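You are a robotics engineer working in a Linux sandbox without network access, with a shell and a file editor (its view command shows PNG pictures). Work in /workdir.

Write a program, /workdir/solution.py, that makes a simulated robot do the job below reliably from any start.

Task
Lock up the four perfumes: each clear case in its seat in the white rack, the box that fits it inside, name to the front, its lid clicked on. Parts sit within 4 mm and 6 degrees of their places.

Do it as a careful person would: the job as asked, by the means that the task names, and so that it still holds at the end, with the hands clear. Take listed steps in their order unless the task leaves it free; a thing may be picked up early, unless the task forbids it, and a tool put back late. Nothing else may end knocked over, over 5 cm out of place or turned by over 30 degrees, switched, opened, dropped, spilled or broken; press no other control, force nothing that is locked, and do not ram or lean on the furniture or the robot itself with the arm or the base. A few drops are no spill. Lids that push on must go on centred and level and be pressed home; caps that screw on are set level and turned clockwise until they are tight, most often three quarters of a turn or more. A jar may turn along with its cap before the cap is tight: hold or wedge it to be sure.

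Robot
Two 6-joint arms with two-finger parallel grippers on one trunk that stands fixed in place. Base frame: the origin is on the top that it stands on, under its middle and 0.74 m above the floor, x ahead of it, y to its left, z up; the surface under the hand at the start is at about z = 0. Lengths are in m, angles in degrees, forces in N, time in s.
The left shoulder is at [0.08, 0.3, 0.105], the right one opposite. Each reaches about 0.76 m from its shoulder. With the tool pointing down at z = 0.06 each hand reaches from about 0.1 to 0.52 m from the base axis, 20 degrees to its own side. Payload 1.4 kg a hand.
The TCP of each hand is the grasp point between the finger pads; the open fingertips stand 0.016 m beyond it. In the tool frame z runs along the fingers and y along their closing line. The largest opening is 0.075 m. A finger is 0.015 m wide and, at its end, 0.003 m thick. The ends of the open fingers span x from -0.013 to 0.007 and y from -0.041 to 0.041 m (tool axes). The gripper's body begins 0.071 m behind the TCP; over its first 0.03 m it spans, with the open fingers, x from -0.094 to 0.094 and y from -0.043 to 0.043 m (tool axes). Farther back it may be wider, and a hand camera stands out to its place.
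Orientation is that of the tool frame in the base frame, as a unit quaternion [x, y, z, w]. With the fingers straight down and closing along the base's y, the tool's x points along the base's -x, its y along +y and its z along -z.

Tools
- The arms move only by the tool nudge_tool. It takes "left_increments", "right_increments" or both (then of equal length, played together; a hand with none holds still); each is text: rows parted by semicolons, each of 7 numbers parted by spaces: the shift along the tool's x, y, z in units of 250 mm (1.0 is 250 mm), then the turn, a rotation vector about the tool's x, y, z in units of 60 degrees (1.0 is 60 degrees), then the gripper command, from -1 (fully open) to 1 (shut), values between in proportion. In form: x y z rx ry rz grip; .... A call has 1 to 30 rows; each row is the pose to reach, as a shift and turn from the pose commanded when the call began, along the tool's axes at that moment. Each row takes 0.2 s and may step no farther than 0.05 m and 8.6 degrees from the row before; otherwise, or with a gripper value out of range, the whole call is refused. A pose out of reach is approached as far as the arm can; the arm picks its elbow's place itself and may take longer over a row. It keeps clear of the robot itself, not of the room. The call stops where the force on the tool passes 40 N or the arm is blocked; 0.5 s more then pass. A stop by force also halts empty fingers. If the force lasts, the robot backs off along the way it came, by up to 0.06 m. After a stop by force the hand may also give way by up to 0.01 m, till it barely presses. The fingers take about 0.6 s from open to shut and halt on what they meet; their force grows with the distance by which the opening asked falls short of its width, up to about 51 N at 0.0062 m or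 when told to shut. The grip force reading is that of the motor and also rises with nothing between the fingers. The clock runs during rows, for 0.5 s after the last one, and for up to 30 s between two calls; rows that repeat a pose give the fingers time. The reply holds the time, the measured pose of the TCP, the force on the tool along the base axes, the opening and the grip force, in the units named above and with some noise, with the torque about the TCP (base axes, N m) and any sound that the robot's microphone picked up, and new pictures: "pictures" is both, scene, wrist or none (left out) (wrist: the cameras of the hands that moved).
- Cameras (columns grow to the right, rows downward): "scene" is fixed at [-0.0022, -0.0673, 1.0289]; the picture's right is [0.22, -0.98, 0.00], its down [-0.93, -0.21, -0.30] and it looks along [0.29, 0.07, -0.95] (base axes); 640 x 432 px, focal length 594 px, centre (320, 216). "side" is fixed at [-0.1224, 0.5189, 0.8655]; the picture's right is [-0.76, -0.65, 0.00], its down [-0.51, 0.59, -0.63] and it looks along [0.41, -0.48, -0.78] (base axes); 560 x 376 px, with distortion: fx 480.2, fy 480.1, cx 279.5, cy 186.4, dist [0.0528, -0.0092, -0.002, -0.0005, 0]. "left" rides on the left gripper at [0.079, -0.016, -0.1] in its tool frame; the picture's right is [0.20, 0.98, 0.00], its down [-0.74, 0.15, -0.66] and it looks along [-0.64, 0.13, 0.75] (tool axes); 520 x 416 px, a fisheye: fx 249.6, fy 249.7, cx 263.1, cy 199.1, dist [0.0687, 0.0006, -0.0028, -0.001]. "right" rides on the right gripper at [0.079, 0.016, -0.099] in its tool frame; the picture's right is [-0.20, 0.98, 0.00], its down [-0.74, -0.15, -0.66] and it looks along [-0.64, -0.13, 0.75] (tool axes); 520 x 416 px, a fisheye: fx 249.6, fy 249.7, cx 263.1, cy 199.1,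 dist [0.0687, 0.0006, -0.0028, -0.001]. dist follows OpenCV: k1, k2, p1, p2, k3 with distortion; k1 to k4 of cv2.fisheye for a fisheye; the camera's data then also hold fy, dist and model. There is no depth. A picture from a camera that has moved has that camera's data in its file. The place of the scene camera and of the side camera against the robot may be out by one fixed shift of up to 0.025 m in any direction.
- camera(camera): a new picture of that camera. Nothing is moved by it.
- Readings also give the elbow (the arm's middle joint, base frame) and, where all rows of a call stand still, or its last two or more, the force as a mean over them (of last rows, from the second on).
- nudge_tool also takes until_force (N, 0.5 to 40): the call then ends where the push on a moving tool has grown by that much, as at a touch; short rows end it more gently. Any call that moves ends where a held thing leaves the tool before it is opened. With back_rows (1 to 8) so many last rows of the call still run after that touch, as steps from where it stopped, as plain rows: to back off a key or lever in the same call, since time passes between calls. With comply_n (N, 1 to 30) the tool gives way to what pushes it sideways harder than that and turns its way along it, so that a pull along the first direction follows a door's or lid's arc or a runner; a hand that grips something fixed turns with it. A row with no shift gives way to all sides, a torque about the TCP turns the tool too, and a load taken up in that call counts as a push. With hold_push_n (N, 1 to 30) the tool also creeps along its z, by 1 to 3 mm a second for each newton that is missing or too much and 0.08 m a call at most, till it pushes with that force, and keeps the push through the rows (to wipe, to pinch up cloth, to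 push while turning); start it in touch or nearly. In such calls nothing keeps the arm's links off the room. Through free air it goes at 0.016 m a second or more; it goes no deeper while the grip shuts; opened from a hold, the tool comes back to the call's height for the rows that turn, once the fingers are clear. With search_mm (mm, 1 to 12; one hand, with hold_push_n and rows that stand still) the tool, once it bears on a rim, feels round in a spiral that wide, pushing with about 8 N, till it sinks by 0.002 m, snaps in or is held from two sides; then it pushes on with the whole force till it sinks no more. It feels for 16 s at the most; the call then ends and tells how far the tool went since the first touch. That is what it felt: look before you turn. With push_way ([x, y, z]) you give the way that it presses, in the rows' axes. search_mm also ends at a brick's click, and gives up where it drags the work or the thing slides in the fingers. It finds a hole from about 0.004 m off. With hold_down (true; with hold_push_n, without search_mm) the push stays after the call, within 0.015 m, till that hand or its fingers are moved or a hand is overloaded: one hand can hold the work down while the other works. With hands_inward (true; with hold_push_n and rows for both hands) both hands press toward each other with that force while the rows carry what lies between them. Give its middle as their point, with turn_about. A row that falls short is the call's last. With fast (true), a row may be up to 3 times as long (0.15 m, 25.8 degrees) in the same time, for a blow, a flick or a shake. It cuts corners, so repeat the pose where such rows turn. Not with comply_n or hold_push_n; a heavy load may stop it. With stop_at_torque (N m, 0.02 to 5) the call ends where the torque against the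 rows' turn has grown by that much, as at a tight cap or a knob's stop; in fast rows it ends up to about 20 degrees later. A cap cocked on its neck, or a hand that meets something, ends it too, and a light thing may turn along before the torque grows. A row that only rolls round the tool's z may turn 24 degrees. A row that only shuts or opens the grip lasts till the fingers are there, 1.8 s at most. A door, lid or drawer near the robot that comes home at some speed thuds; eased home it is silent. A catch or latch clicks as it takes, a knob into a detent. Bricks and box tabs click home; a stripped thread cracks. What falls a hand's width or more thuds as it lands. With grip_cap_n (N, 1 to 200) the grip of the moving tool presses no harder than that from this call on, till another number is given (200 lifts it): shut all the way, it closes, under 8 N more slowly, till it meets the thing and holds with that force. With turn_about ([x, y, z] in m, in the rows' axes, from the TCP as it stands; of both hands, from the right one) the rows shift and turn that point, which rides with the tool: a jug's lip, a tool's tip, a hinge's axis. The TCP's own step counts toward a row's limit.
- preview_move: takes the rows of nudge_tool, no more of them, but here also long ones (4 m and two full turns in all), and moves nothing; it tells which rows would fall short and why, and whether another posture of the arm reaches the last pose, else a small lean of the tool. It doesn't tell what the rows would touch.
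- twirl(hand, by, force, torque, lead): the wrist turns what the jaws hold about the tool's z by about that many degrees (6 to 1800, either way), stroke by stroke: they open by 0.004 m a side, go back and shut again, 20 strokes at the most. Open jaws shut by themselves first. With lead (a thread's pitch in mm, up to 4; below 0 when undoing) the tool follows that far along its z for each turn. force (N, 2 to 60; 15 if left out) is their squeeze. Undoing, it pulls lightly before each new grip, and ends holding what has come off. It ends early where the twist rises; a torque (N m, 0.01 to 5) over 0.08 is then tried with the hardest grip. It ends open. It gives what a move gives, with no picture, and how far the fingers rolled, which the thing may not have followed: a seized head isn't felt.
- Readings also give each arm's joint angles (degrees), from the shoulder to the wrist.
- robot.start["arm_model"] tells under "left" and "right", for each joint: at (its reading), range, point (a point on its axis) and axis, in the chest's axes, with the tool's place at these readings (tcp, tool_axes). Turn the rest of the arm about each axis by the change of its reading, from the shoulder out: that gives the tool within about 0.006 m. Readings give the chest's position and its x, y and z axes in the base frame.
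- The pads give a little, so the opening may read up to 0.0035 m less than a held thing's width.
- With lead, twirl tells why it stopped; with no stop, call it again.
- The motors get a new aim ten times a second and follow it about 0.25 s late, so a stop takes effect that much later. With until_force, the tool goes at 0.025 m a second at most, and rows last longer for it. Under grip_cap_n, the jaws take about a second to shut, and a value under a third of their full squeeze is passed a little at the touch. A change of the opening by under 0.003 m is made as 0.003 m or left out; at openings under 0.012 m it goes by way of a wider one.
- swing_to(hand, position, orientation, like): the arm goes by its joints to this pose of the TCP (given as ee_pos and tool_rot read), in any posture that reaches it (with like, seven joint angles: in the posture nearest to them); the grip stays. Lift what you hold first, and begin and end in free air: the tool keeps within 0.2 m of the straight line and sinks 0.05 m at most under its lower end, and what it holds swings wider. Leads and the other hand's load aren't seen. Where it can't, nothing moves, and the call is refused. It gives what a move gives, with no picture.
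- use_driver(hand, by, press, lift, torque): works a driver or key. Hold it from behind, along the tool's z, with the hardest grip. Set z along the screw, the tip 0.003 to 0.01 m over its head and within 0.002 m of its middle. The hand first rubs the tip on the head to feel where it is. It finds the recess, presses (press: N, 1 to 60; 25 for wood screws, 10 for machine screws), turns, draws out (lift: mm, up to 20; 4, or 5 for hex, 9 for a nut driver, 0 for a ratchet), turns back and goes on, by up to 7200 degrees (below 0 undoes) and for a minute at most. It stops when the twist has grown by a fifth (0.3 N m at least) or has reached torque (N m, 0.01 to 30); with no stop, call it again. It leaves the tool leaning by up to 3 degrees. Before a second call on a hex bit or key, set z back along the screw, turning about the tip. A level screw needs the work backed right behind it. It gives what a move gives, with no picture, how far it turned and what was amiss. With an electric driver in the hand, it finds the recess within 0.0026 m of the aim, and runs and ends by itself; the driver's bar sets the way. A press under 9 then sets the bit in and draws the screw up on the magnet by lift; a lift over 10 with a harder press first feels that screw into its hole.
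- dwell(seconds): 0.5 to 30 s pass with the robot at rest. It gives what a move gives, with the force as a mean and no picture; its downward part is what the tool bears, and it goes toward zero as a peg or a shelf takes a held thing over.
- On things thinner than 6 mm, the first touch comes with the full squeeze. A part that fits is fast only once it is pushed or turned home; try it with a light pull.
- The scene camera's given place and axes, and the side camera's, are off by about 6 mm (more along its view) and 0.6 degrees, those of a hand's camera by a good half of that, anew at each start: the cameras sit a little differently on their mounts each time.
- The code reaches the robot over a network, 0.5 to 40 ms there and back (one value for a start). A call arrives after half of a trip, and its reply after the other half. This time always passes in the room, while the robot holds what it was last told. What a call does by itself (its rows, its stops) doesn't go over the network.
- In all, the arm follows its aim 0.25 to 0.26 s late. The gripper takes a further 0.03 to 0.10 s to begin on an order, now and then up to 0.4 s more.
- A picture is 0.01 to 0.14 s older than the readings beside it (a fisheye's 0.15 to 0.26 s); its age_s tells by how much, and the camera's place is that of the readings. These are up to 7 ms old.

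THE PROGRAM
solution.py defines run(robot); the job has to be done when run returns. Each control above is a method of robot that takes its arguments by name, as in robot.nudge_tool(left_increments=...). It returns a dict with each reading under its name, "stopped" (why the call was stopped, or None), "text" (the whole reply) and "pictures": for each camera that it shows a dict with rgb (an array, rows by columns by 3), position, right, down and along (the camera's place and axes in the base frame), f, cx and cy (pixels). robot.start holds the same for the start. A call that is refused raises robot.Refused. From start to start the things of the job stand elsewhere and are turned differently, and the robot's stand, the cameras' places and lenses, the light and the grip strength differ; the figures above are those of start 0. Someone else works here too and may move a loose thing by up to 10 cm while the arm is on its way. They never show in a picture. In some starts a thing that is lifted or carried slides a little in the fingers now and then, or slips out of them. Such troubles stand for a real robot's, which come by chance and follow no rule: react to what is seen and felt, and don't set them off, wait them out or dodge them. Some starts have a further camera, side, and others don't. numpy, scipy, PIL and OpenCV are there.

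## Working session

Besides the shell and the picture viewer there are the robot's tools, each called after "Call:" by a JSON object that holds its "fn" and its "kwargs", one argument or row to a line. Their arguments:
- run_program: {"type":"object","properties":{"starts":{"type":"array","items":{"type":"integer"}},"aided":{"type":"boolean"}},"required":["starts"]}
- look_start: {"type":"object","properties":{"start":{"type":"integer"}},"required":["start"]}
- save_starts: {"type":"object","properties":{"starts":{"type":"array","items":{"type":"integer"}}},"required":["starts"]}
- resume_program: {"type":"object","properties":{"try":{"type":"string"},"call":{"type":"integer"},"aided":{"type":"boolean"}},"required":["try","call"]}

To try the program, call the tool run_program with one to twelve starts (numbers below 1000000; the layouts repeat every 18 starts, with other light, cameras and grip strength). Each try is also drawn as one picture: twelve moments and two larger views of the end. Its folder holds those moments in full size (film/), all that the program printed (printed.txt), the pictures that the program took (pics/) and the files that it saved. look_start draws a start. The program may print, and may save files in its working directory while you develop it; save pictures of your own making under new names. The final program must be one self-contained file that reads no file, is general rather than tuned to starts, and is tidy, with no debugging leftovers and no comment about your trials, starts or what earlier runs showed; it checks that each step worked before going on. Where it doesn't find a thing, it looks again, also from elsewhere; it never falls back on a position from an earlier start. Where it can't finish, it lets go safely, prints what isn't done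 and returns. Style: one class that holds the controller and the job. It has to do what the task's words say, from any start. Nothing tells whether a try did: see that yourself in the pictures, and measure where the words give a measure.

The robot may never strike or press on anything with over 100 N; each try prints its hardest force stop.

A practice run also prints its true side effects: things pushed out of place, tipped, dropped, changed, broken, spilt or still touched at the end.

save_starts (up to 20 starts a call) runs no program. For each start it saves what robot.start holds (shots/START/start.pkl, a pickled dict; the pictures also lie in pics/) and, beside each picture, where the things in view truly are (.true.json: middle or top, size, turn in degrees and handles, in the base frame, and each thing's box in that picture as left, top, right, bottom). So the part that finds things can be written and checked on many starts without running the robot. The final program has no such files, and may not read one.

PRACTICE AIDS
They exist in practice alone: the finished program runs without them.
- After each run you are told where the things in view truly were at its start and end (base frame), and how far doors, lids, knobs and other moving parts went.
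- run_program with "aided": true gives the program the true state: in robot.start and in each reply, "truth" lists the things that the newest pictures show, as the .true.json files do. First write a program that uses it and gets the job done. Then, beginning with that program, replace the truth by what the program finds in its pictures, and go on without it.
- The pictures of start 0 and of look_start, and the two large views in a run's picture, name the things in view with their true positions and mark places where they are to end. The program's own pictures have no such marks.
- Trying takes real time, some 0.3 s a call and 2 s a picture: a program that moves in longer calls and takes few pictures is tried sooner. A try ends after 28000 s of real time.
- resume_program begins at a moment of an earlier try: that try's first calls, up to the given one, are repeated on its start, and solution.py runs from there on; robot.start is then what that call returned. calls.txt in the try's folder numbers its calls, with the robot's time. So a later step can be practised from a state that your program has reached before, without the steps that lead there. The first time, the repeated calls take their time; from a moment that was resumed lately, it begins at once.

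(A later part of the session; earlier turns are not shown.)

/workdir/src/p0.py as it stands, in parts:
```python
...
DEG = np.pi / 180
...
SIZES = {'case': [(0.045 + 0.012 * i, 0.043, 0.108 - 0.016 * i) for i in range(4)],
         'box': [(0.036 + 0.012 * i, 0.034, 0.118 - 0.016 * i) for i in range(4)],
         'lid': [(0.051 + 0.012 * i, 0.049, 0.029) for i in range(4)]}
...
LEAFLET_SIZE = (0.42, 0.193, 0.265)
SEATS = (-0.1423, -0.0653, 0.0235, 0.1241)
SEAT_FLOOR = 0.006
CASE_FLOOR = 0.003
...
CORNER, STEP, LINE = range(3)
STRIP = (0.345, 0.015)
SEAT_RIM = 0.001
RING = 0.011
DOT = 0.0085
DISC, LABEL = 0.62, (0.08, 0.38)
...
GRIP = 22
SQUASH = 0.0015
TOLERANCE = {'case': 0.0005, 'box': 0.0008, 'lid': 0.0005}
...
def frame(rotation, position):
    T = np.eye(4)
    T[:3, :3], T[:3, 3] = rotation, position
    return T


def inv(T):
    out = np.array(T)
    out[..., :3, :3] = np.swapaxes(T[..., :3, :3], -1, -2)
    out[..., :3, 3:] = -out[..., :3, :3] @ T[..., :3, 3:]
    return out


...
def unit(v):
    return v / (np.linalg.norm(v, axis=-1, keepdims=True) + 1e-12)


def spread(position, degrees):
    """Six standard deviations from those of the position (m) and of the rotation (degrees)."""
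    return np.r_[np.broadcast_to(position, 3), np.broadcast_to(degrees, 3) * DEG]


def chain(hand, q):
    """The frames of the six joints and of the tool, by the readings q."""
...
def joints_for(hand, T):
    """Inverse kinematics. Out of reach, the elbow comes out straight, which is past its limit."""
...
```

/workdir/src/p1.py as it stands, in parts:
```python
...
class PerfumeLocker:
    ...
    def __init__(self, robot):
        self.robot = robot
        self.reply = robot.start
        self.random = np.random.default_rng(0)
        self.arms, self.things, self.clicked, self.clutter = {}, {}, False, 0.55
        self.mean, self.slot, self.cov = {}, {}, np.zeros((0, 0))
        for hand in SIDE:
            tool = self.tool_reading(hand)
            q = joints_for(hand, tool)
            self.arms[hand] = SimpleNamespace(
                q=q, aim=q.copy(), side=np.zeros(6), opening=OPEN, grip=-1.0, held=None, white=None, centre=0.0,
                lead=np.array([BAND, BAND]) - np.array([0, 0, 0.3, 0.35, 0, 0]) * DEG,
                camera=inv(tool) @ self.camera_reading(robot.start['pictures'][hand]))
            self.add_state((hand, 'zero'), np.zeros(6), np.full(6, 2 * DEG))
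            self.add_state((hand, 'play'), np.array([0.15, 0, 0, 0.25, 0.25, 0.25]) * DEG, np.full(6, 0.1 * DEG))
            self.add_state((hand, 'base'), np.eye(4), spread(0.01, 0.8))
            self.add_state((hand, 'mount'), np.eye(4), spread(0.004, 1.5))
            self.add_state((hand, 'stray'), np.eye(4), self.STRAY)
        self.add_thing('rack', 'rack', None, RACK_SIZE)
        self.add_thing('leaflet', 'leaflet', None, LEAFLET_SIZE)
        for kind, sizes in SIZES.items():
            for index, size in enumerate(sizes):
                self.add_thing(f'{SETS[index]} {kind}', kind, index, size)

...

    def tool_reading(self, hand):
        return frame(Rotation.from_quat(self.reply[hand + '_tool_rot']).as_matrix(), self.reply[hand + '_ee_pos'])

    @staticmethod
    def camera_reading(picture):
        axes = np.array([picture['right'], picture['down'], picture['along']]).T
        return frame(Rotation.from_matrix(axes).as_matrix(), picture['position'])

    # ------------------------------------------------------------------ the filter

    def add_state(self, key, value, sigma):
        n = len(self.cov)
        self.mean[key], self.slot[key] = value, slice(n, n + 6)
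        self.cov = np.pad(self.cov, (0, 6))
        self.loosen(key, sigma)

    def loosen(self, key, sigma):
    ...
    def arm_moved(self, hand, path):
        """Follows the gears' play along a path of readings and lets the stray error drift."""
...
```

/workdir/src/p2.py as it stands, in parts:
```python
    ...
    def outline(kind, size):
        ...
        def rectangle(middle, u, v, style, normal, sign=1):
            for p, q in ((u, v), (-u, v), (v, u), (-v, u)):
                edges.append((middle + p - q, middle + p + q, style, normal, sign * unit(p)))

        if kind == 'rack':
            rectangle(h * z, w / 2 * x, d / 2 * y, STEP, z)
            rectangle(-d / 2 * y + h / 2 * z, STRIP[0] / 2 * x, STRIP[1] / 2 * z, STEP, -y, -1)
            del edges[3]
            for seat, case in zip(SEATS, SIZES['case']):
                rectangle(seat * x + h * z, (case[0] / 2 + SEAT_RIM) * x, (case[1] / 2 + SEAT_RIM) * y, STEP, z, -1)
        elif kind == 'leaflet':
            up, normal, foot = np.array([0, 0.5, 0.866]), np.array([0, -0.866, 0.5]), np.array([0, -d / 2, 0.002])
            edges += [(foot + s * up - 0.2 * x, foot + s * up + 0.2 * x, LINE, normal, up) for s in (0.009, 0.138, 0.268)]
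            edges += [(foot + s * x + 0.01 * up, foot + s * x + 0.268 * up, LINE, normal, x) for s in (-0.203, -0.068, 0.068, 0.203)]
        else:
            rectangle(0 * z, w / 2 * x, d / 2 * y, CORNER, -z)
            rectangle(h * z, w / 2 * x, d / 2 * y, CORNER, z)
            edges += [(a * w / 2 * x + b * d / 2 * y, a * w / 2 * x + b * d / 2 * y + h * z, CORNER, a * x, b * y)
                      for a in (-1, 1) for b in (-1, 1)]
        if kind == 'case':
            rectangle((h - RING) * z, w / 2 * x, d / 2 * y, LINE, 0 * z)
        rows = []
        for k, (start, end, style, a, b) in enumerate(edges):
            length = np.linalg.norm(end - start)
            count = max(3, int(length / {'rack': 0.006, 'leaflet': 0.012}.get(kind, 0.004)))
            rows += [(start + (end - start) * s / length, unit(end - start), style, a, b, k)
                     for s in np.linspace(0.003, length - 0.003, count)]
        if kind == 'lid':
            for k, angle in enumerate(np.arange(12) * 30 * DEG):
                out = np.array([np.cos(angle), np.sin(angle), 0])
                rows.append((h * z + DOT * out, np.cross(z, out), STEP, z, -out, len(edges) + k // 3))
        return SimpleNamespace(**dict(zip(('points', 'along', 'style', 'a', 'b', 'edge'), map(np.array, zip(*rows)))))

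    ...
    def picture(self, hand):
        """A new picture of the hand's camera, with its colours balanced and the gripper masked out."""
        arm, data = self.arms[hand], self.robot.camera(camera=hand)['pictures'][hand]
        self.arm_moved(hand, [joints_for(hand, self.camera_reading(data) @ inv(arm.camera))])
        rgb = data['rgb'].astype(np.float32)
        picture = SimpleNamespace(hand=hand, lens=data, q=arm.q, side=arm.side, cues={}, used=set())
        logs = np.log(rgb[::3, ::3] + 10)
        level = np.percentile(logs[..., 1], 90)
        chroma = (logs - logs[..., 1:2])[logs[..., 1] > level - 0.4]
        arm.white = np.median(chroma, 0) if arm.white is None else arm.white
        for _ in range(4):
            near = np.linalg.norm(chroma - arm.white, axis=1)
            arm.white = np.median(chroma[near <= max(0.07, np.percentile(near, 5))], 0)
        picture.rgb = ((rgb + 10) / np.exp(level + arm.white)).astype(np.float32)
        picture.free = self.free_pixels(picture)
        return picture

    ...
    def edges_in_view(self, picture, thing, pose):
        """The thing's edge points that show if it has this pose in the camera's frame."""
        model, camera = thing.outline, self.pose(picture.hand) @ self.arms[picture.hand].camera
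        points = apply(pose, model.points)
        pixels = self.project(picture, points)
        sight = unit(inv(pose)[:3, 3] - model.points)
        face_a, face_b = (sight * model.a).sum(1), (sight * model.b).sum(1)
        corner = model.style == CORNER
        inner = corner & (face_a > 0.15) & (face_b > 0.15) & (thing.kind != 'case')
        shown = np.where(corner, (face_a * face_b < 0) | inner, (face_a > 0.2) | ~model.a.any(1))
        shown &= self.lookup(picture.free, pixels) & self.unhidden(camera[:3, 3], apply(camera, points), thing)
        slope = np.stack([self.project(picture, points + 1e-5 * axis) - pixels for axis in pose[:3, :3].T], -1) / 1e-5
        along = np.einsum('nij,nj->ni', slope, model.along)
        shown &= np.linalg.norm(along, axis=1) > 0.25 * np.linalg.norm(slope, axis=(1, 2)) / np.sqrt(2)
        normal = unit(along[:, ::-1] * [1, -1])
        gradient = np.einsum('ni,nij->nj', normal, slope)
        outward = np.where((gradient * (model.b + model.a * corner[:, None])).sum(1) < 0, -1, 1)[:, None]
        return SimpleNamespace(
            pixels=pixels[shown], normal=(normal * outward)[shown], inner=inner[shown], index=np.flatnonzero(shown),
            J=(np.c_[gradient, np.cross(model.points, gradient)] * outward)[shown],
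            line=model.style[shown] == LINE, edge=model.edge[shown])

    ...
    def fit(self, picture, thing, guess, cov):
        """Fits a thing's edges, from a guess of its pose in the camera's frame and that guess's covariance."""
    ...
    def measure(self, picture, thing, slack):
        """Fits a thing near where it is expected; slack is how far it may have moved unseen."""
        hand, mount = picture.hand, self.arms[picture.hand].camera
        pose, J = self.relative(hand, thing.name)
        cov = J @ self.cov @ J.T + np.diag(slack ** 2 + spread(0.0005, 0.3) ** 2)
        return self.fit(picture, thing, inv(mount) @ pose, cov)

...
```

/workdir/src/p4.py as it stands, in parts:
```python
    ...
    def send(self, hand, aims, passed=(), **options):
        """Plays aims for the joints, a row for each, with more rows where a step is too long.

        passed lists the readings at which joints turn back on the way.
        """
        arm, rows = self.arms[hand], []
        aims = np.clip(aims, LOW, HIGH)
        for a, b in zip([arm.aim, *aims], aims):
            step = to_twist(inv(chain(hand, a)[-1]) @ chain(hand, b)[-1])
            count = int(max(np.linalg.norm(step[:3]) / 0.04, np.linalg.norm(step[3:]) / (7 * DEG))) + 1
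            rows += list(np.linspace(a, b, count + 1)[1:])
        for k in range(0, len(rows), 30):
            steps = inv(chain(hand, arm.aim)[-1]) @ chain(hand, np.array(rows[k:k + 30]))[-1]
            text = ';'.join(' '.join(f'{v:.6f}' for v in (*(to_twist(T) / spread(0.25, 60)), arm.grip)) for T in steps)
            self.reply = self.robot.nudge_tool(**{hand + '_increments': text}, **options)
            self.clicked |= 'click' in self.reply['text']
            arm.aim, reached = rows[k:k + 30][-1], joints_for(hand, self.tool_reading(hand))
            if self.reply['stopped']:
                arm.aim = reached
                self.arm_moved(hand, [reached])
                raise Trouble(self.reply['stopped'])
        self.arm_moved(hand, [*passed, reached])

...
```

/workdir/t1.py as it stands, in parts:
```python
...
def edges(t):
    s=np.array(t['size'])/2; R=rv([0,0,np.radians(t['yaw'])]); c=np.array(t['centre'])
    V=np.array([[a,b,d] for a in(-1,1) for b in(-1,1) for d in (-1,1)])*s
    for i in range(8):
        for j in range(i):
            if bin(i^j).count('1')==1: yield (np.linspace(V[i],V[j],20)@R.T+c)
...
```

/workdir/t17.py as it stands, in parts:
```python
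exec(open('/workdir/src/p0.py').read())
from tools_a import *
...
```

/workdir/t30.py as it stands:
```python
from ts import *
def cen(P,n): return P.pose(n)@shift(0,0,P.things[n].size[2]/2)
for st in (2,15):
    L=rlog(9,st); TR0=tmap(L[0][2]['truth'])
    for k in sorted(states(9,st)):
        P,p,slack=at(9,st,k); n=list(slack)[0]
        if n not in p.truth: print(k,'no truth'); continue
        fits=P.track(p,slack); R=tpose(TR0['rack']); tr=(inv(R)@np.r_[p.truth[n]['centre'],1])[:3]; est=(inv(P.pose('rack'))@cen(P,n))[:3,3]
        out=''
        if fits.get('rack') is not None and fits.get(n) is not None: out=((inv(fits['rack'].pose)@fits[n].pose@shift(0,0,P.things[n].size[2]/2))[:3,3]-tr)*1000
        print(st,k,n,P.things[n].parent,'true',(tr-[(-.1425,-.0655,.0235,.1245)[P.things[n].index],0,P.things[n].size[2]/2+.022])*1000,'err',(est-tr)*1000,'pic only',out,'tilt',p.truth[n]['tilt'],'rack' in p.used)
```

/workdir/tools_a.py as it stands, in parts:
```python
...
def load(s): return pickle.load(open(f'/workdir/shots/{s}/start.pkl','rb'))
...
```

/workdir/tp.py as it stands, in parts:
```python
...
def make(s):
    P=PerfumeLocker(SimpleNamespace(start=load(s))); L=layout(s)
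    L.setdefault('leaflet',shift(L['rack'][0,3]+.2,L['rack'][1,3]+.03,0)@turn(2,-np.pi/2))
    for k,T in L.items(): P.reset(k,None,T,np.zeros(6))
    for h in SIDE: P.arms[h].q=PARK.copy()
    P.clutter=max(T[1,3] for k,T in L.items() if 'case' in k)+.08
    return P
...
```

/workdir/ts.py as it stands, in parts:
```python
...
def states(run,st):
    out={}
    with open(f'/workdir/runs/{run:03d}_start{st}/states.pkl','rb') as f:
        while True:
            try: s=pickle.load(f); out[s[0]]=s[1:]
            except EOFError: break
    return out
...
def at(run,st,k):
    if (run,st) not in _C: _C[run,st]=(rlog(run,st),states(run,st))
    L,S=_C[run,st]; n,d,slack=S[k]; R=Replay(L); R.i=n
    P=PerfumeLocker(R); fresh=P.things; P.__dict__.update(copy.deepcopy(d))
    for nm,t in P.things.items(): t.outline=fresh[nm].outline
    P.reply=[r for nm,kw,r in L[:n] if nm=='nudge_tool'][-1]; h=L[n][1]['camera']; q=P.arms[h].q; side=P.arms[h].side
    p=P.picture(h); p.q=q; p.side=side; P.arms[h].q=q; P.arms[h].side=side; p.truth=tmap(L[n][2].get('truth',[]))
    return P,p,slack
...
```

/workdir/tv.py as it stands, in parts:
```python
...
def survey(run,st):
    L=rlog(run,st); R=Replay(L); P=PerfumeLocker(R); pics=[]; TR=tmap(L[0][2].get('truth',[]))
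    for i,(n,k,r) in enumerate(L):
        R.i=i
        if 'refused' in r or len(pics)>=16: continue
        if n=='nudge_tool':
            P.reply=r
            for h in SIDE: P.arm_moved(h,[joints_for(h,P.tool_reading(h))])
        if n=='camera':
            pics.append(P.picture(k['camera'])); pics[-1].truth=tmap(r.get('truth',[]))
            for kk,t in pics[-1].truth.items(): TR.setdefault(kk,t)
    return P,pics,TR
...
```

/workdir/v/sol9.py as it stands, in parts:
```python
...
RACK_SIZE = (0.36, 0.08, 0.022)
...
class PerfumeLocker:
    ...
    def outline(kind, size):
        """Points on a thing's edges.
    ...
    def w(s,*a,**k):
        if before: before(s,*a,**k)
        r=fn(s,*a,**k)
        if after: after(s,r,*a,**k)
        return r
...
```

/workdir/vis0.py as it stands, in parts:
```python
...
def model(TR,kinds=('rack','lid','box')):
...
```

View /workdir/v/m0.png

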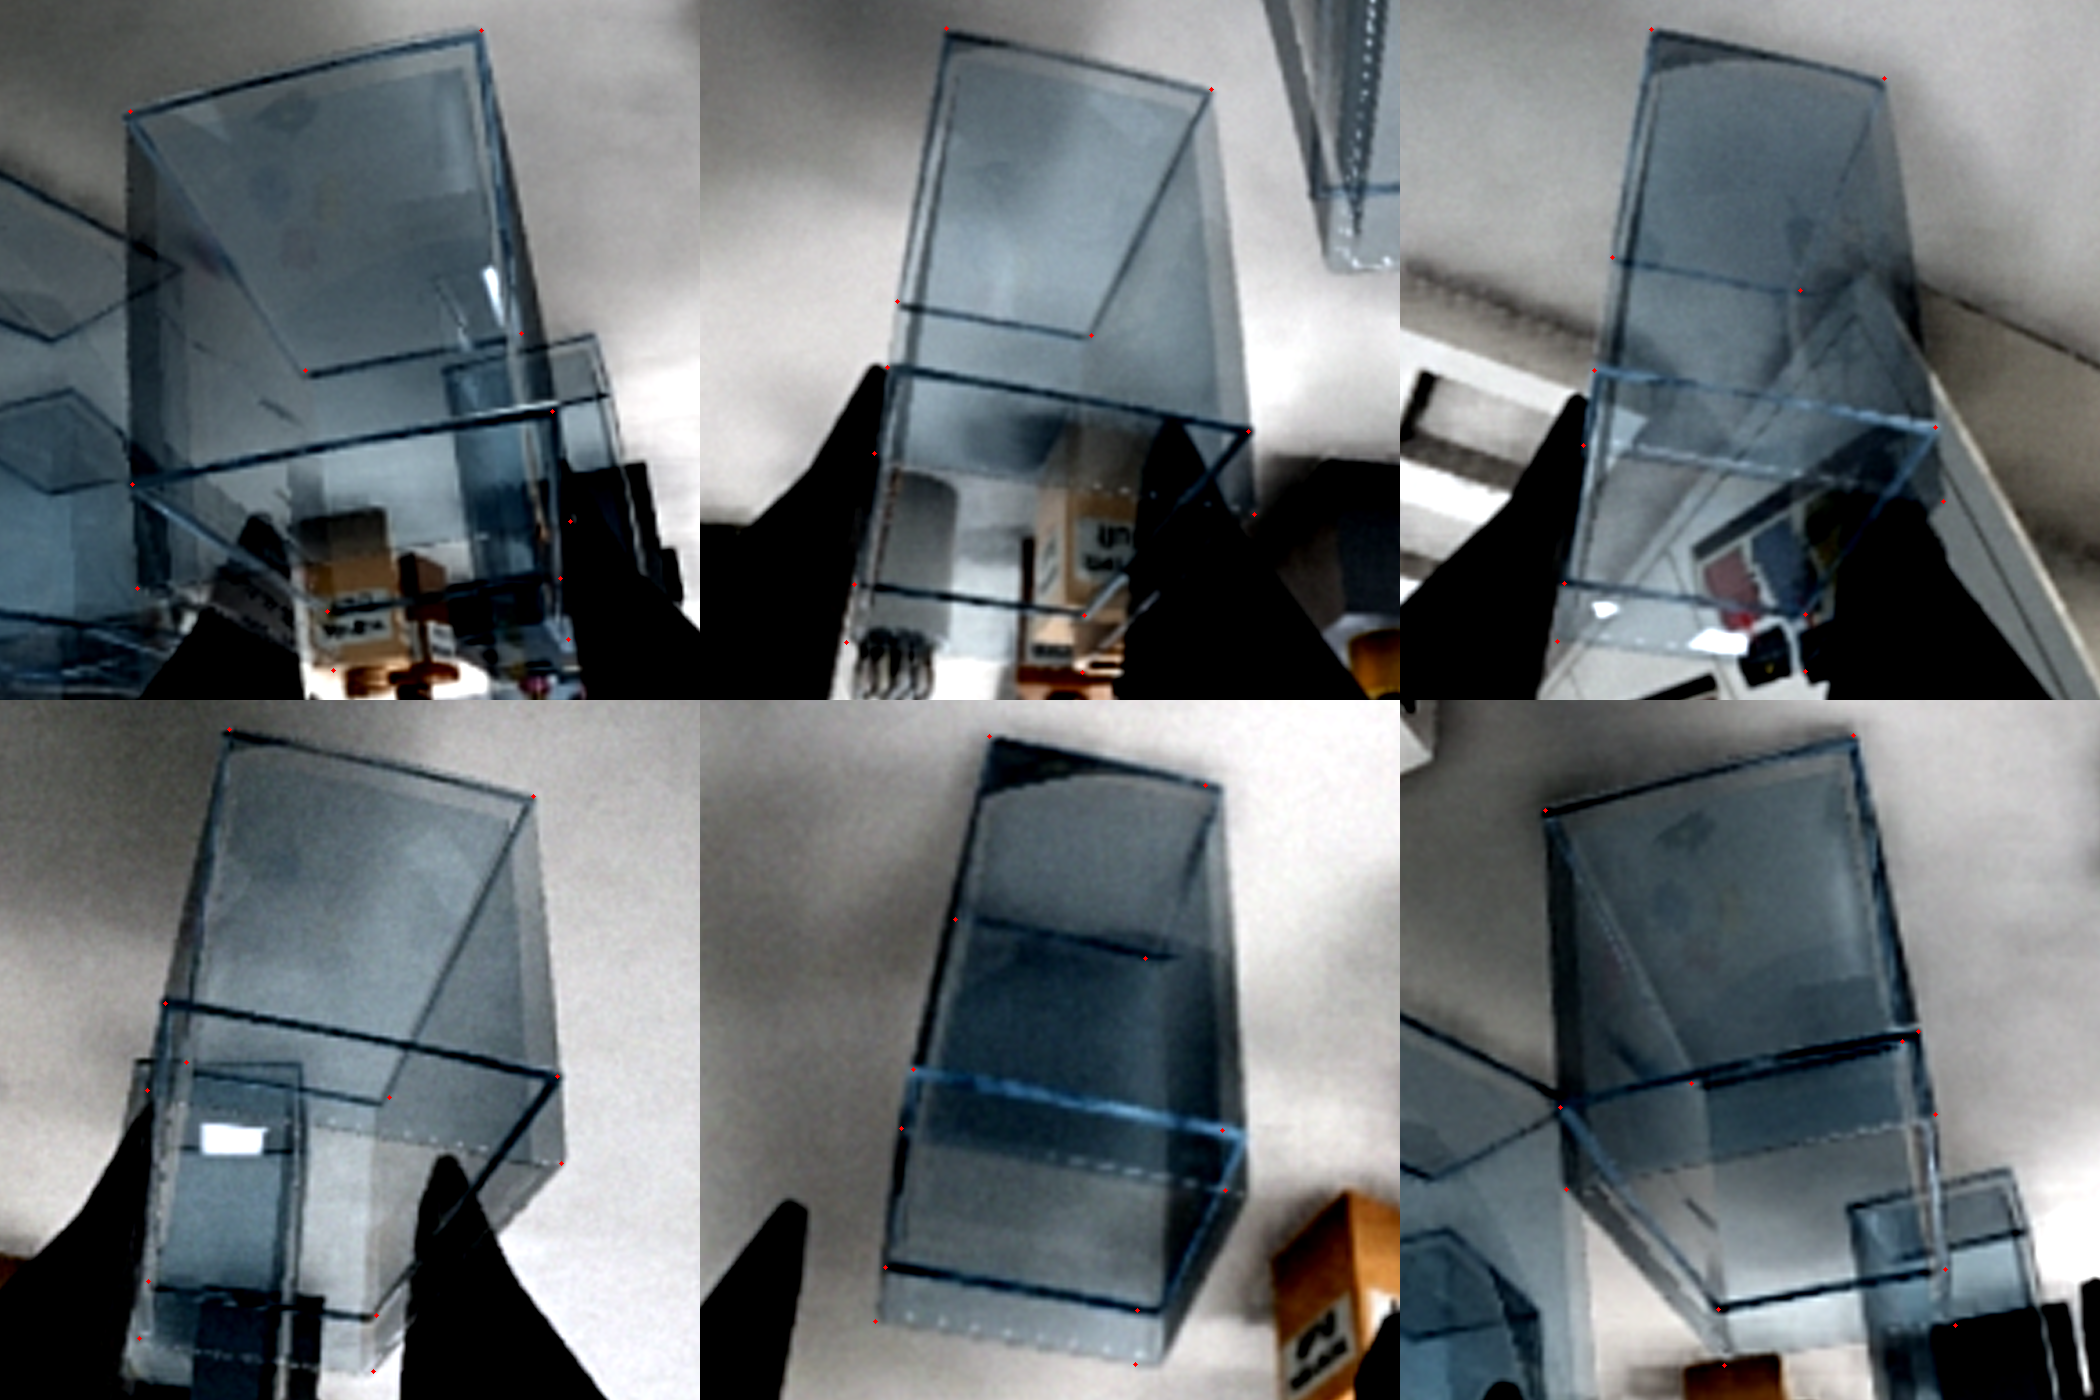

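```bash
cd /workdir; python3 - <<'E'
s=open('src/p0.py').read()
s=s.replace("SEATS = (-0.1423, -0.0653, 0.0235, 0.1241)\nSEAT_FLOOR = 0.006","SEATS = (-0.1425, -0.0655, 0.0235, 0.1245)\nSEAT_FLOOR = 0.008")
s=s.replace("SEAT_RIM = 0.001\nRING = 0.011\n","SEAT_ROOM, CHAMFER = 0.0012, 0.0012\nRINGS = (0.001, 0.011)\n").replace("SQUASH = 0.0015","SQUASH = 0.0003")
open('src/p0.py','w').write(s)
s=open('src/p2.py').read()
s=s.replace("""            for seat, case in zip(SEATS, SIZES['case']):
                rectangle(seat * x + h * z, (case[0] / 2 + SEAT_RIM) * x, (case[1] / 2 + SEAT_RIM) * y, STEP, z, -1)
""","""            for seat, case in zip(SEATS, SIZES['case']):
                for style, out, up in ((CORNER, SEAT_ROOM + CHAMFER, h), (STEP, SEAT_ROOM, h - CHAMFER)):
                    rectangle(seat * x + up * z, (case[0] / 2 + out) * x, (case[1] / 2 + out) * y, style, z, -1)
                    edges[-4:] = [(*e[:3], z, unit(z + e[4])) if style == CORNER else (*e[:3], unit(z + e[4]), unit(e[4] - z))
                                  for e in edges[-4:]]
""")
s=s.replace("""            rectangle(0 * z, w / 2 * x, d / 2 * y, CORNER, -z)
""","""            if kind == 'case':
                rectangle(RINGS[0] * z, w / 2 * x, d / 2 * y, LINE, 0 * z)
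                rectangle((h - RINGS[1]) * z, w / 2 * x, d / 2 * y, LINE, 0 * z)
            else:
                rectangle(0 * z, w / 2 * x, d / 2 * y, CORNER, -z)
""")
s=s.replace("""        if kind == 'case':
            rectangle((h - RING) * z, w / 2 * x, d / 2 * y, LINE, 0 * z)
""","")
s=s.replace("(face_b > 0.15) & (thing.kind != 'case')","(face_b > 0.15) & (thing.kind in ('box', 'lid'))")
s=s.replace("(face_a > 0.2) | ~model.a.any(1))","(face_a > 0.2 * (np.abs(model.a).max(1) > 0.8)) | ~model.a.any(1))")
s=s.replace("""        self.arm_moved(hand, [joints_for(hand, self.camera_reading(data) @ inv(arm.camera))])
""","""        if arm.camera is None:
            axes = Rotation.from_matrix(np.array([data['right'], data['down'], data['along']]).T)
            arm.camera = inv(chain(hand, arm.q)[-1]) @ frame(axes.as_matrix(), data['position'])
""")
open('src/p2.py','w').write(s)
s=open('src/p1.py').read()
a=s.index("    def tool_reading"); b=s.index("    # ------------------------------------------------------------------ the filter")
s=s[:a]+"""    def readings(self, hand):
        return np.delete(self.reply[hand + '_joint angles'], 2) * DEG

"""+s[b:]
s=s.replace("""            tool = self.tool_reading(hand)
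            q = joints_for(hand, tool)
""","""            q = self.readings(hand)
""").replace("camera=inv(tool) @ self.camera_reading(robot.start['pictures'][hand]))","camera=None)")
open('src/p1.py','w').write(s)
s=open('src/p4.py').read()
s=s.replace("joints_for(hand, self.tool_reading(hand))","self.readings(hand)")
open('src/p4.py','w').write(s)
s=open('tv.py').read()
s=s.replace("joints_for(h,P.tool_reading(h))","P.readings(h)")
open('tv.py','w').write(s)
E
cat > t32.py <<'E'
from ts import *
np.set_printoptions(precision=2)
# regress ring heights and outline bias
N=np.zeros((5,5)); g=np.zeros(5); rows=[]
for st in (2,15):
    for k in sorted(states(9,st)):
        if st==15 and k>18 or st==2 and k in (18,19,25,26,27,30,31,32,39,40,41,42,43,44,45): continue
        P,p,slack=at(9,st,k); n=list(slack)[0]; t=P.things[n]; f=P.measure(p,t,slack[n]); f=P.fit(p,t,f.pose,np.diag(spread(.001,1)**2))
        e=f.edges; m=t.outline; pts=m.points[e.index]
        C=np.c_[e.J[:,2]*(e.edge<4)*1e-3,e.J[:,2]*((e.edge>=4)&(e.edge<8))*1e-3,(e.edge>=8)*1.0,((e.edge>=8)&(e.edge<12))*1.0,(e.edge<4)*1.]
        A=np.c_[e.J,C]; w=f.weight/(.35**2+np.bincount(e.edge,f.weight)[e.edge]*.25**2); H=A.T@(A*w[:,None]); b=A.T@(w*f.error); H[:6,:6]+=np.diag(1/spread(.01,5)**2)
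        K=H[6:,:6]@np.linalg.inv(H[:6,:6]); Hn=H[6:,6:]-K@H[:6,6:]; bn=b[6:]-K@b[:6]; N+=Hn; g+=bn
        print(st,k,n,'%.2f'%f.quality,[ '%d:%.1f/%.1f'%(j,np.median(f.error[e.edge==j]),np.median(f.peak[e.edge==j])) for j in np.unique(e.edge)])
for use in ([0,1,2],[0,1,2,4]):
    S=np.linalg.inv(N[np.ix_(use,use)]); print(S@g[use],np.sqrt(np.diag(S)))
E
python3 t32.py
```

```text
2 13 squat case 0.77 ['0:-2.6/0.8', '1:-0.1/0.9', '2:0.0/1.9', '3:0.1/0.3', '4:-0.1/1.4', '5:0.0/1.6', '6:-0.3/1.4', '7:0.0/1.1', '8:0.0/1.2', '10:0.5/0.9', '11:-0.3/1.6', '12:0.2/1.5', '13:0.2/2.2']
2 14 squat case 0.84 ['0:0.2/1.0', '1:-0.0/1.5', '2:-0.1/2.1', '3:-0.0/0.5', '4:-0.0/2.7', '5:0.0/1.8', '7:0.1/1.5', '8:-0.9/1.6', '11:-0.8/0.9', '12:0.4/1.4', '13:0.3/2.2']
2 15 squat case 0.88 ['0:0.3/0.6', '1:0.1/1.2', '2:-0.0/2.1', '3:-0.2/0.6', '4:-0.0/1.1', '5:-0.1/2.3', '6:-0.2/2.5', '7:-0.1/1.8', '8:-1.1/1.6', '11:0.5/1.1', '12:0.1/1.6', '13:0.4/2.2']
2 16 squat case 0.86 ['0:0.3/0.9', '1:0.1/1.4', '2:0.1/2.3', '3:0.0/0.6', '4:-0.2/1.6', '5:-0.0/2.2', '6:-0.3/2.5', '7:-0.2/0.9', '8:-1.3/1.5', '11:0.2/1.1', '12:0.1/1.6', '13:0.4/2.2']
2 17 squat case 0.87 ['0:0.3/0.9', '1:0.1/1.1', '2:0.2/2.2', '3:0.0/0.5', '4:-0.1/1.6', '5:-0.1/2.1', '7:-0.2/1.1', '8:-1.3/1.6', '11:0.3/1.2', '12:0.0/1.6', '13:-0.0/1.8']
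2 20 squat case 0.83 ['4:0.1/1.1', '5:-0.1/1.4', '6:-0.2/1.5', '7:-0.1/1.7', '8:-1.2/1.5', '10:0.2/2.1', '11:-0.1/1.6', '12:0.1/1.6', '13:0.2/2.2']
2 21 broad case 0.79 ['0:0.1/1.2', '1:0.0/0.6', '2:-0.5/0.4', '3:-0.2/1.0', '4:0.1/1.6', '5:0.0/0.8', '6:-0.2/1.6', '7:-1.3/1.0', '8:-0.5/0.9', '10:-0.0/1.6', '11:0.6/2.1', '12:0.6/1.7', '13:0.2/1.5']
2 22 broad case 0.91 ['0:0.2/1.1', '1:-0.1/0.7', '2:-0.7/0.4', '3:-0.6/0.7', '4:0.1/1.8', '5:-0.1/1.6', '6:-0.2/3.5', '8:0.0/1.2', '12:0.5/2.1', '13:0.3/1.5']
2 23 broad case 0.74 ['0:-0.1/0.6', '1:-0.1/1.2', '2:-0.1/0.1', '3:0.1/2.1', '4:0.0/1.0', '5:0.0/1.0', '6:-0.1/1.4', '8:0.1/1.0', '10:-0.2/0.8', '12:2.4/2.2', '13:0.1/1.2']
2 24 broad case 0.72 ['0:0.1/0.6', '1:0.0/1.1', '2:-0.2/0.2', '3:-0.1/2.4', '4:-0.3/0.8', '5:0.0/1.0', '6:-0.0/1.5', '8:0.2/1.0', '10:-2.2/1.0', '12:1.6/2.2', '13:0.0/1.2']
2 28 broad case 0.82 ['0:-0.2/0.8', '1:0.1/1.2', '2:-0.2/0.2', '3:-0.4/1.8', '4:-0.1/0.7', '5:-0.0/1.0', '6:-0.3/1.0', '8:0.2/0.8', '10:-1.6/1.0', '12:-0.2/2.2', '13:-0.1/1.3']
2 29 broad case 0.76 ['0:-0.0/0.8', '1:-0.1/1.1', '2:-0.1/0.1', '3:-0.1/2.3', '4:-0.2/0.8', '5:0.0/0.9', '6:-0.2/1.4', '8:0.2/1.0', '10:-2.0/1.0', '12:1.5/2.2', '13:0.1/1.2']
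2 33 broad case 0.82 ['4:-0.0/1.1', '5:-0.1/1.1', '6:-0.3/1.5', '7:-0.6/1.5', '8:0.4/0.8', '10:-0.3/2.1', '13:0.2/1.5', '14:0.5/2.2']
2 34 slim case 0.86 ['0:0.1/0.5', '1:-0.2/0.6', '2:-0.2/0.5', '3:-0.3/0.1', '4:0.1/1.0', '5:0.1/1.4', '6:-0.6/1.6', '7:-0.4/1.0', '9:0.5/1.0', '11:-0.4/1.7', '13:0.2/2.2', '14:-0.0/1.6']
2 35 slim case 0.89 ['0:-0.2/0.9', '1:-0.2/0.7', '2:-0.2/1.0', '3:-0.6/0.3', '4:0.1/1.1', '5:-0.3/1.0', '7:0.1/1.5', '9:0.3/1.2', '10:-0.1/0.4', '14:0.1/1.5', '15:0.6/2.2']
2 36 slim case 0.71 ['0:-0.1/1.2', '1:0.0/0.7', '2:-0.1/1.8', '3:-0.6/0.1', '4:0.2/0.9', '5:-0.2/1.0', '7:-0.2/1.3', '9:-0.0/1.4', '14:0.0/1.1', '15:1.8/2.2']
2 37 slim case 0.75 ['0:-0.2/1.1', '1:-0.1/0.7', '2:-0.1/1.9', '3:0.1/0.1', '4:0.2/0.9', '5:0.3/0.6', '7:-0.1/1.2', '9:0.1/1.2', '14:0.2/1.0', '15:2.0/2.2']
2 38 slim case 0.71 ['0:-0.1/1.1', '1:-0.2/0.7', '2:-0.1/1.7', '3:-0.5/0.1', '4:0.2/0.9', '5:0.2/0.6', '6:-2.5/1.9', '7:-0.1/1.2', '9:0.1/1.2', '14:0.1/1.1', '15:1.8/2.2']
2 46 slim case 0.86 ['4:-0.1/1.1', '5:-0.0/0.8', '6:-1.3/1.2', '7:-0.0/1.4', '9:0.7/0.9', '11:-0.4/2.1', '13:0.4/1.7', '14:0.2/1.5']
2 47 tall case 0.78 ['0:-0.8/0.7', '1:-0.2/1.3', '2:2.9/0.2', '3:-0.2/0.5', '4:-0.1/1.7', '5:0.2/1.9', '6:2.9/0.0', '7:-0.5/0.9', '8:0.5/1.1', '10:-0.2/1.0', '11:0.7/1.8', '12:0.2/1.7', '13:-0.3/1.1']
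15 13 squat case 0.88 ['0:0.2/1.3', '1:-0.0/0.9', '2:0.0/0.5', '3:-0.0/1.4', '4:-0.1/1.2', '5:-0.0/1.3', '6:-0.0/1.1', '7:-0.9/1.1', '8:-1.1/1.0', '10:-0.1/1.4', '11:0.6/1.2', '12:0.4/2.2', '13:0.1/1.8']
15 14 squat case 0.81 ['0:0.1/1.3', '1:0.2/1.0', '2:-0.1/0.6', '3:-0.1/1.4', '4:-0.3/1.1', '5:-0.2/1.8', '6:0.1/0.2', '7:-0.7/2.5', '8:-1.4/1.7', '10:-0.5/1.3', '12:0.2/2.1', '13:0.2/1.6']
15 15 squat case 0.78 ['0:0.1/1.1', '1:0.1/1.5', '2:-0.0/0.4', '3:-0.0/2.0', '4:0.0/0.9', '5:-0.1/1.1', '6:-0.2/1.9', '7:-0.1/2.2', '8:2.9/0.0', '10:0.2/0.2', '12:0.3/2.2', '13:0.2/1.6']
15 16 squat case 0.89 ['0:0.1/0.9', '1:0.2/1.3', '2:-0.0/0.4', '3:-0.1/1.6', '4:0.1/0.9', '5:-0.3/1.2', '6:-0.2/2.2', '7:-0.3/2.7', '8:0.2/0.8', '10:-0.5/1.8', '12:0.2/2.2', '13:0.3/1.4']
15 17 squat case 0.86 ['0:0.0/0.8', '1:0.1/1.4', '2:0.0/0.4', '3:-0.1/1.9', '4:-0.1/1.0', '5:-0.3/1.1', '6:-0.3/2.2', '7:-0.2/2.6', '8:0.2/0.8', '10:-0.1/1.9', '12:0.0/2.2', '13:0.4/1.5']
15 18 squat case 0.95 ['4:-0.2/1.0', '5:-0.1/1.1', '6:-0.1/2.0', '7:-0.2/2.5', '8:0.2/1.0', '10:-0.1/2.1', '12:0.1/2.2', '13:0.1/1.5']
[-0.05  0.11  0.24] [0.07 0.06 0.06]
[-0.08  0.12  0.27  0.03] [0.09 0.07 0.07 0.05]
```

```bash
cd /workdir; cat > t33.py <<'E'
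from ts import *
import pickle
np.set_printoptions(precision=2)
D=pickle.load(open('racks.pkl','rb')); P=make(0)
for t in P.things.values(): t.found=False
t=P.things['rack']; old=P.outline
def go(room,ch,which):
    G=globals(); import tp; tp.SEAT_ROOM,tp.CHAMFER=room,ch
    t.outline=m=P.outline('rack',RACK_SIZE); N=np.zeros((8,8)); g=np.zeros(8); Q=[]
    for tag,p,pose,free,cam in D:
        if tag[0] not in which: continue
        P.arms[p.hand].camera=cam
        f=P.fit(p,t,pose,np.diag(spread(.001,.3)**2))
        if f is None: continue
        e=f.edges; seat=e.edge>=7; top=seat&((e.edge-7)%8<4); low=seat&~top
        b=m.b[e.index]*[1,1,0]; out=-unit(b); o=(e.J[:,:3]*out).sum(1)*1e-3; eye=inv(f.pose)[:3,3]; near=((eye-m.points[e.index])*out).sum(1)>0
        C=np.c_[o*top,o*low*near,o*low*~near,e.J[:,2]*1e-3*low*~near,(e.edge<3)*1.,(e.edge==3)*1.,(e.edge==5)*1.,((e.edge==4)|(e.edge==6))*1.]
        A=np.c_[e.J,C]; w=f.weight/(.35**2+np.bincount(e.edge,f.weight)[e.edge]*.25**2); H=A.T@(A*w[:,None]); bb=A.T@(w*f.error); H[:6,:6]+=np.diag(1/spread(.01,5)**2)
        K=H[6:,:6]@np.linalg.inv(H[:6,:6]); N+=H[6:,6:]-K@H[:6,6:]; g+=bb[6:]-K@bb[:6]; Q.append(f.quality)
    S=np.linalg.inv(N+np.eye(8)*.1); print(room,ch,which,'q %.3f'%np.mean(Q),'top,lownear,lowfar,lowfar z,outer px,strips',S@g,np.sqrt(np.diag(S)))
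for room,ch in ((.0012,.0012),(.0006,.001),(.0015,.002),(.001,.002)):
    go(room,ch,(7,)); go(room,ch,(9,))
E
python3 t33.py
```

```text
0.0012 0.0012 (7,) q 0.982 top,lownear,lowfar,lowfar z,outer px,strips [ 0.34  0.16  0.15 -0.55 -0.05 -0.72 -0.46 -0.01] [0.15 0.06 0.07 0.12 0.04 0.13 0.06 0.05]
0.0012 0.0012 (9,) q 0.812 top,lownear,lowfar,lowfar z,outer px,strips [-0.09 -0.07  0.04 -0.11 -0.03  0.   -0.39 -0.19] [0.18 0.09 0.06 0.14 0.09 3.16 0.36 0.28]
0.0006 0.001 (7,) q 0.974 top,lownear,lowfar,lowfar z,outer px,strips [ 0.98  0.71  0.63 -0.66 -0.04 -0.77 -0.5  -0.  ] [0.15 0.06 0.08 0.13 0.04 0.13 0.06 0.05]
0.0006 0.001 (9,) q 0.747 top,lownear,lowfar,lowfar z,outer px,strips [ 0.25  0.44  0.34 -0.15 -0.02  0.   -0.45 -0.16] [0.2  0.12 0.07 0.15 0.1  3.16 0.39 0.28]
0.0015 0.002 (7,) q 0.981 top,lownear,lowfar,lowfar z,outer px,strips [-0.3  -0.27 -0.08 -0.14 -0.12 -0.72 -0.33 -0.08] [0.15 0.06 0.08 0.12 0.04 0.14 0.06 0.05]
0.0015 0.002 (9,) q 0.784 top,lownear,lowfar,lowfar z,outer px,strips [-0.78 -0.64  0.03  0.16  0.04  0.   -0.19 -0.3 ] [0.2  0.11 0.06 0.15 0.1  3.16 0.36 0.29]
0.001 0.002 (7,) q 0.980 top,lownear,lowfar,lowfar z,outer px,strips [ 0.09  0.12  0.29 -0.06 -0.12 -0.74 -0.35 -0.08] [0.15 0.06 0.08 0.12 0.04 0.13 0.06 0.05]
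0.001 0.002 (9,) q 0.773 top,lownear,lowfar,lowfar z,outer px,strips [-0.43 -0.26  0.28  0.19 -0.02  0.   -0.25 -0.25] [0.18 0.09 0.07 0.14 0.09 3.16 0.36 0.28]
```

```bash
cd /workdir; sed -i 's/(e.edge==3)\*1.,(e.edge==5)\*1.,((e.edge==4)|(e.edge==6))\*1.\]/((e.edge==3)|(e.edge==4))*e.J[:,0]*np.sign(m.points[e.index][:,0])*1e-3,(e.edge==5)*e.J[:,2]*1e-3,(e.edge==6)*e.J[:,2]*1e-3]/; s/^for room,ch in .*/for room,ch in ((.00125,.0015),):/' t33.py; python3 t33.py; sed -i 's/^STRIP = .*/STRIP = (0.346, 0.016)/; s/^SEAT_ROOM, CHAMFER = .*/SEAT_ROOM, CHAMFER = 0.00125, 0.0015/' src/p0.py; python3 t33.py; python3 t30.py | awk 'NR%2==0' | cut -c1-150
```

```text
0.00125 0.0015 (7,) q 0.982 top,lownear,lowfar,lowfar z,outer px,strips [-0.23  0.01  0.1  -0.22 -0.02  1.95  1.31  0.39] [0.17 0.06 0.07 0.13 0.04 0.2  0.17 0.16]
0.00125 0.0015 (9,) q 0.803 top,lownear,lowfar,lowfar z,outer px,strips [-0.29 -0.22  0.06  0.02 -0.01  1.23  0.88  0.22] [0.18 0.09 0.07 0.14 0.09 1.04 0.72 0.85]
0.00125 0.0015 (7,) q 0.985 top,lownear,lowfar,lowfar z,outer px,strips [-0.23  0.01  0.1  -0.21 -0.02  1.5   0.84  0.87] [0.16 0.06 0.07 0.13 0.04 0.16 0.17 0.16]
0.00125 0.0015 (9,) q 0.803 top,lownear,lowfar,lowfar z,outer px,strips [-0.29 -0.22  0.06  0.02 -0.01  0.8   0.44  0.68] [0.18 0.09 0.07 0.14 0.09 1.02 0.71 0.85]
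2 14 squat case right true [-374.5  -54.6    9. ] err [-2.8  0.3  0.1] pic only [-2.9  0.  -0.6] tilt 0 True
2 16 squat case right true [ 2.5 -0.2 11. ] err [-2.7  2.  -1.8] pic only [-3.   1.8 -2. ] tilt 2 True
2 18 squat case right true [ 2.5  0.8 11. ] err [-3.6  2.  -1.5] pic only [-3.9  1.8 -2. ] tilt 3 True
2 20 squat case rack true [  1.5  -0.2 -14. ] err [-3.9  2.1 -1.4] pic only [-5.9  2.3 -3.2] tilt 0 True
2 22 broad case left true [-377.5   61.2    6. ] err [-7.1 -0.6  0.2] pic only  tilt 1 False
2 24 broad case left true [ 3.5 -0.5 11. ] err [-1.9  1.6  0.7] pic only [ 1.8  0.7 -0.5] tilt 2 False
2 26 broad case left true [ 4.5 -1.5 10. ] err [ 2.1  1.6 -1.6] pic only [ 2.4  1.3 -2. ] tilt 2 True
2 28 broad case left true [ 3.5 -2.5  6. ] err [-2.3  2.2  0.9] pic only [ 1.6  1.4 -0.5] tilt 1 False
2 30 broad case left true [ 1.5 -0.4 11. ] err [1.5 0.6 0.5] pic only [ 1.7  0.3 -0.1] tilt 2 True
2 32 broad case left true [ 2.5 -0.5  7. ] err [1.  0.7 0.8] pic only [0.8 0.4 0.2] tilt 2 False
2 34 slim case None true [-198.2   21.6  -22. ] err [-2.3 -1.2 -0. ] pic only [-1.6 -0.4  0.7] tilt 0 True
2 36 slim case left true [ 2.5 -0.9 19. ] err [ 1.2  0.2 -0.8] pic only [ 1.9  0.2 -1.3] tilt 3 True
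2 38 slim case left true [ 1.5 -0.9 10. ] err [1.  0.8 0.6] pic only [ 1.5  0.7 -0.8] tilt 2 False
2 40 slim case left true [ 2.5  0.1 10. ] err [ 0.3 -0.1 -0.2] pic only [ 0.7 -0.1 -0.6] tilt 2 True
2 42 slim case left true [ 2.5  0.1 12. ] err [0.5 0.4 0.7] pic only [0.7 0.2 0.1] tilt 3 False
2 44 slim case left true [2.5 0.1 9. ] err [0.3 0.1 0.3] pic only [ 0.7  0.  -0.2] tilt 2 True
2 46 slim case rack true [  0.5   0.1 -14. ] err [ 1.8 -0.1 -1.6] pic only [ 2.6 -0.  -2. ] tilt 0 True
15 13 squat case None true [-355.3 -107.7  -22. ] err [-2.8  2.9 -0. ] pic only [-2.1  1.9 -0.9] tilt 0 False
15 15 squat case left true [-1.5 -0.7 26. ] err [ 1.7  1.4 -1.6] pic only [ 2.1  1.5 -2.3] tilt 2 True
15 17 squat case left true [-1.5 -0.7 10. ] err [ 1.7  0.7 -1.3] pic only [ 2.   1.3 -2. ] tilt 1 True
15 19 squat case left true [-3.5 -1.   9. ] err [ 2.2  0.4 -0.9] pic only [ 2.5  0.8 -1.7] tilt 1 True
15 21 squat case left true [-2.5 -0.8  9. ] err [ 2.3 -0.1 -0.4] pic only [ 1.7 -0.7  0.2] tilt 1 True
15 23 squat case left true [-1.5 -0.7  8. ] err [ 1.9  0.3 -1. ] pic only [ 2.3  0.9 -2.1] tilt 1 True
15 25 squat case left true [-2.3 -1.8  9. ] err [ 2.2  0.8 -0.4] pic only [ 1.8  0.3 -1.2] tilt 1 False
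15 27 squat case left true [-1.5 -0.7 11. ] err [ 1.6  0.6 -0.5] pic only [ 2.   0.8 -1.5] tilt 1 True
15 29 squat case left true [-1.5 -0.7  8. ] err [ 1.3  0.8 -0.3] pic only [ 1.9  1.  -1.3] tilt 1 True
15 31 squat case left true [-1.7  0.3  5. ] err [ 1.7  0.5 -0.8] pic only [ 2.   0.6 -1.5] tilt 1 True
```

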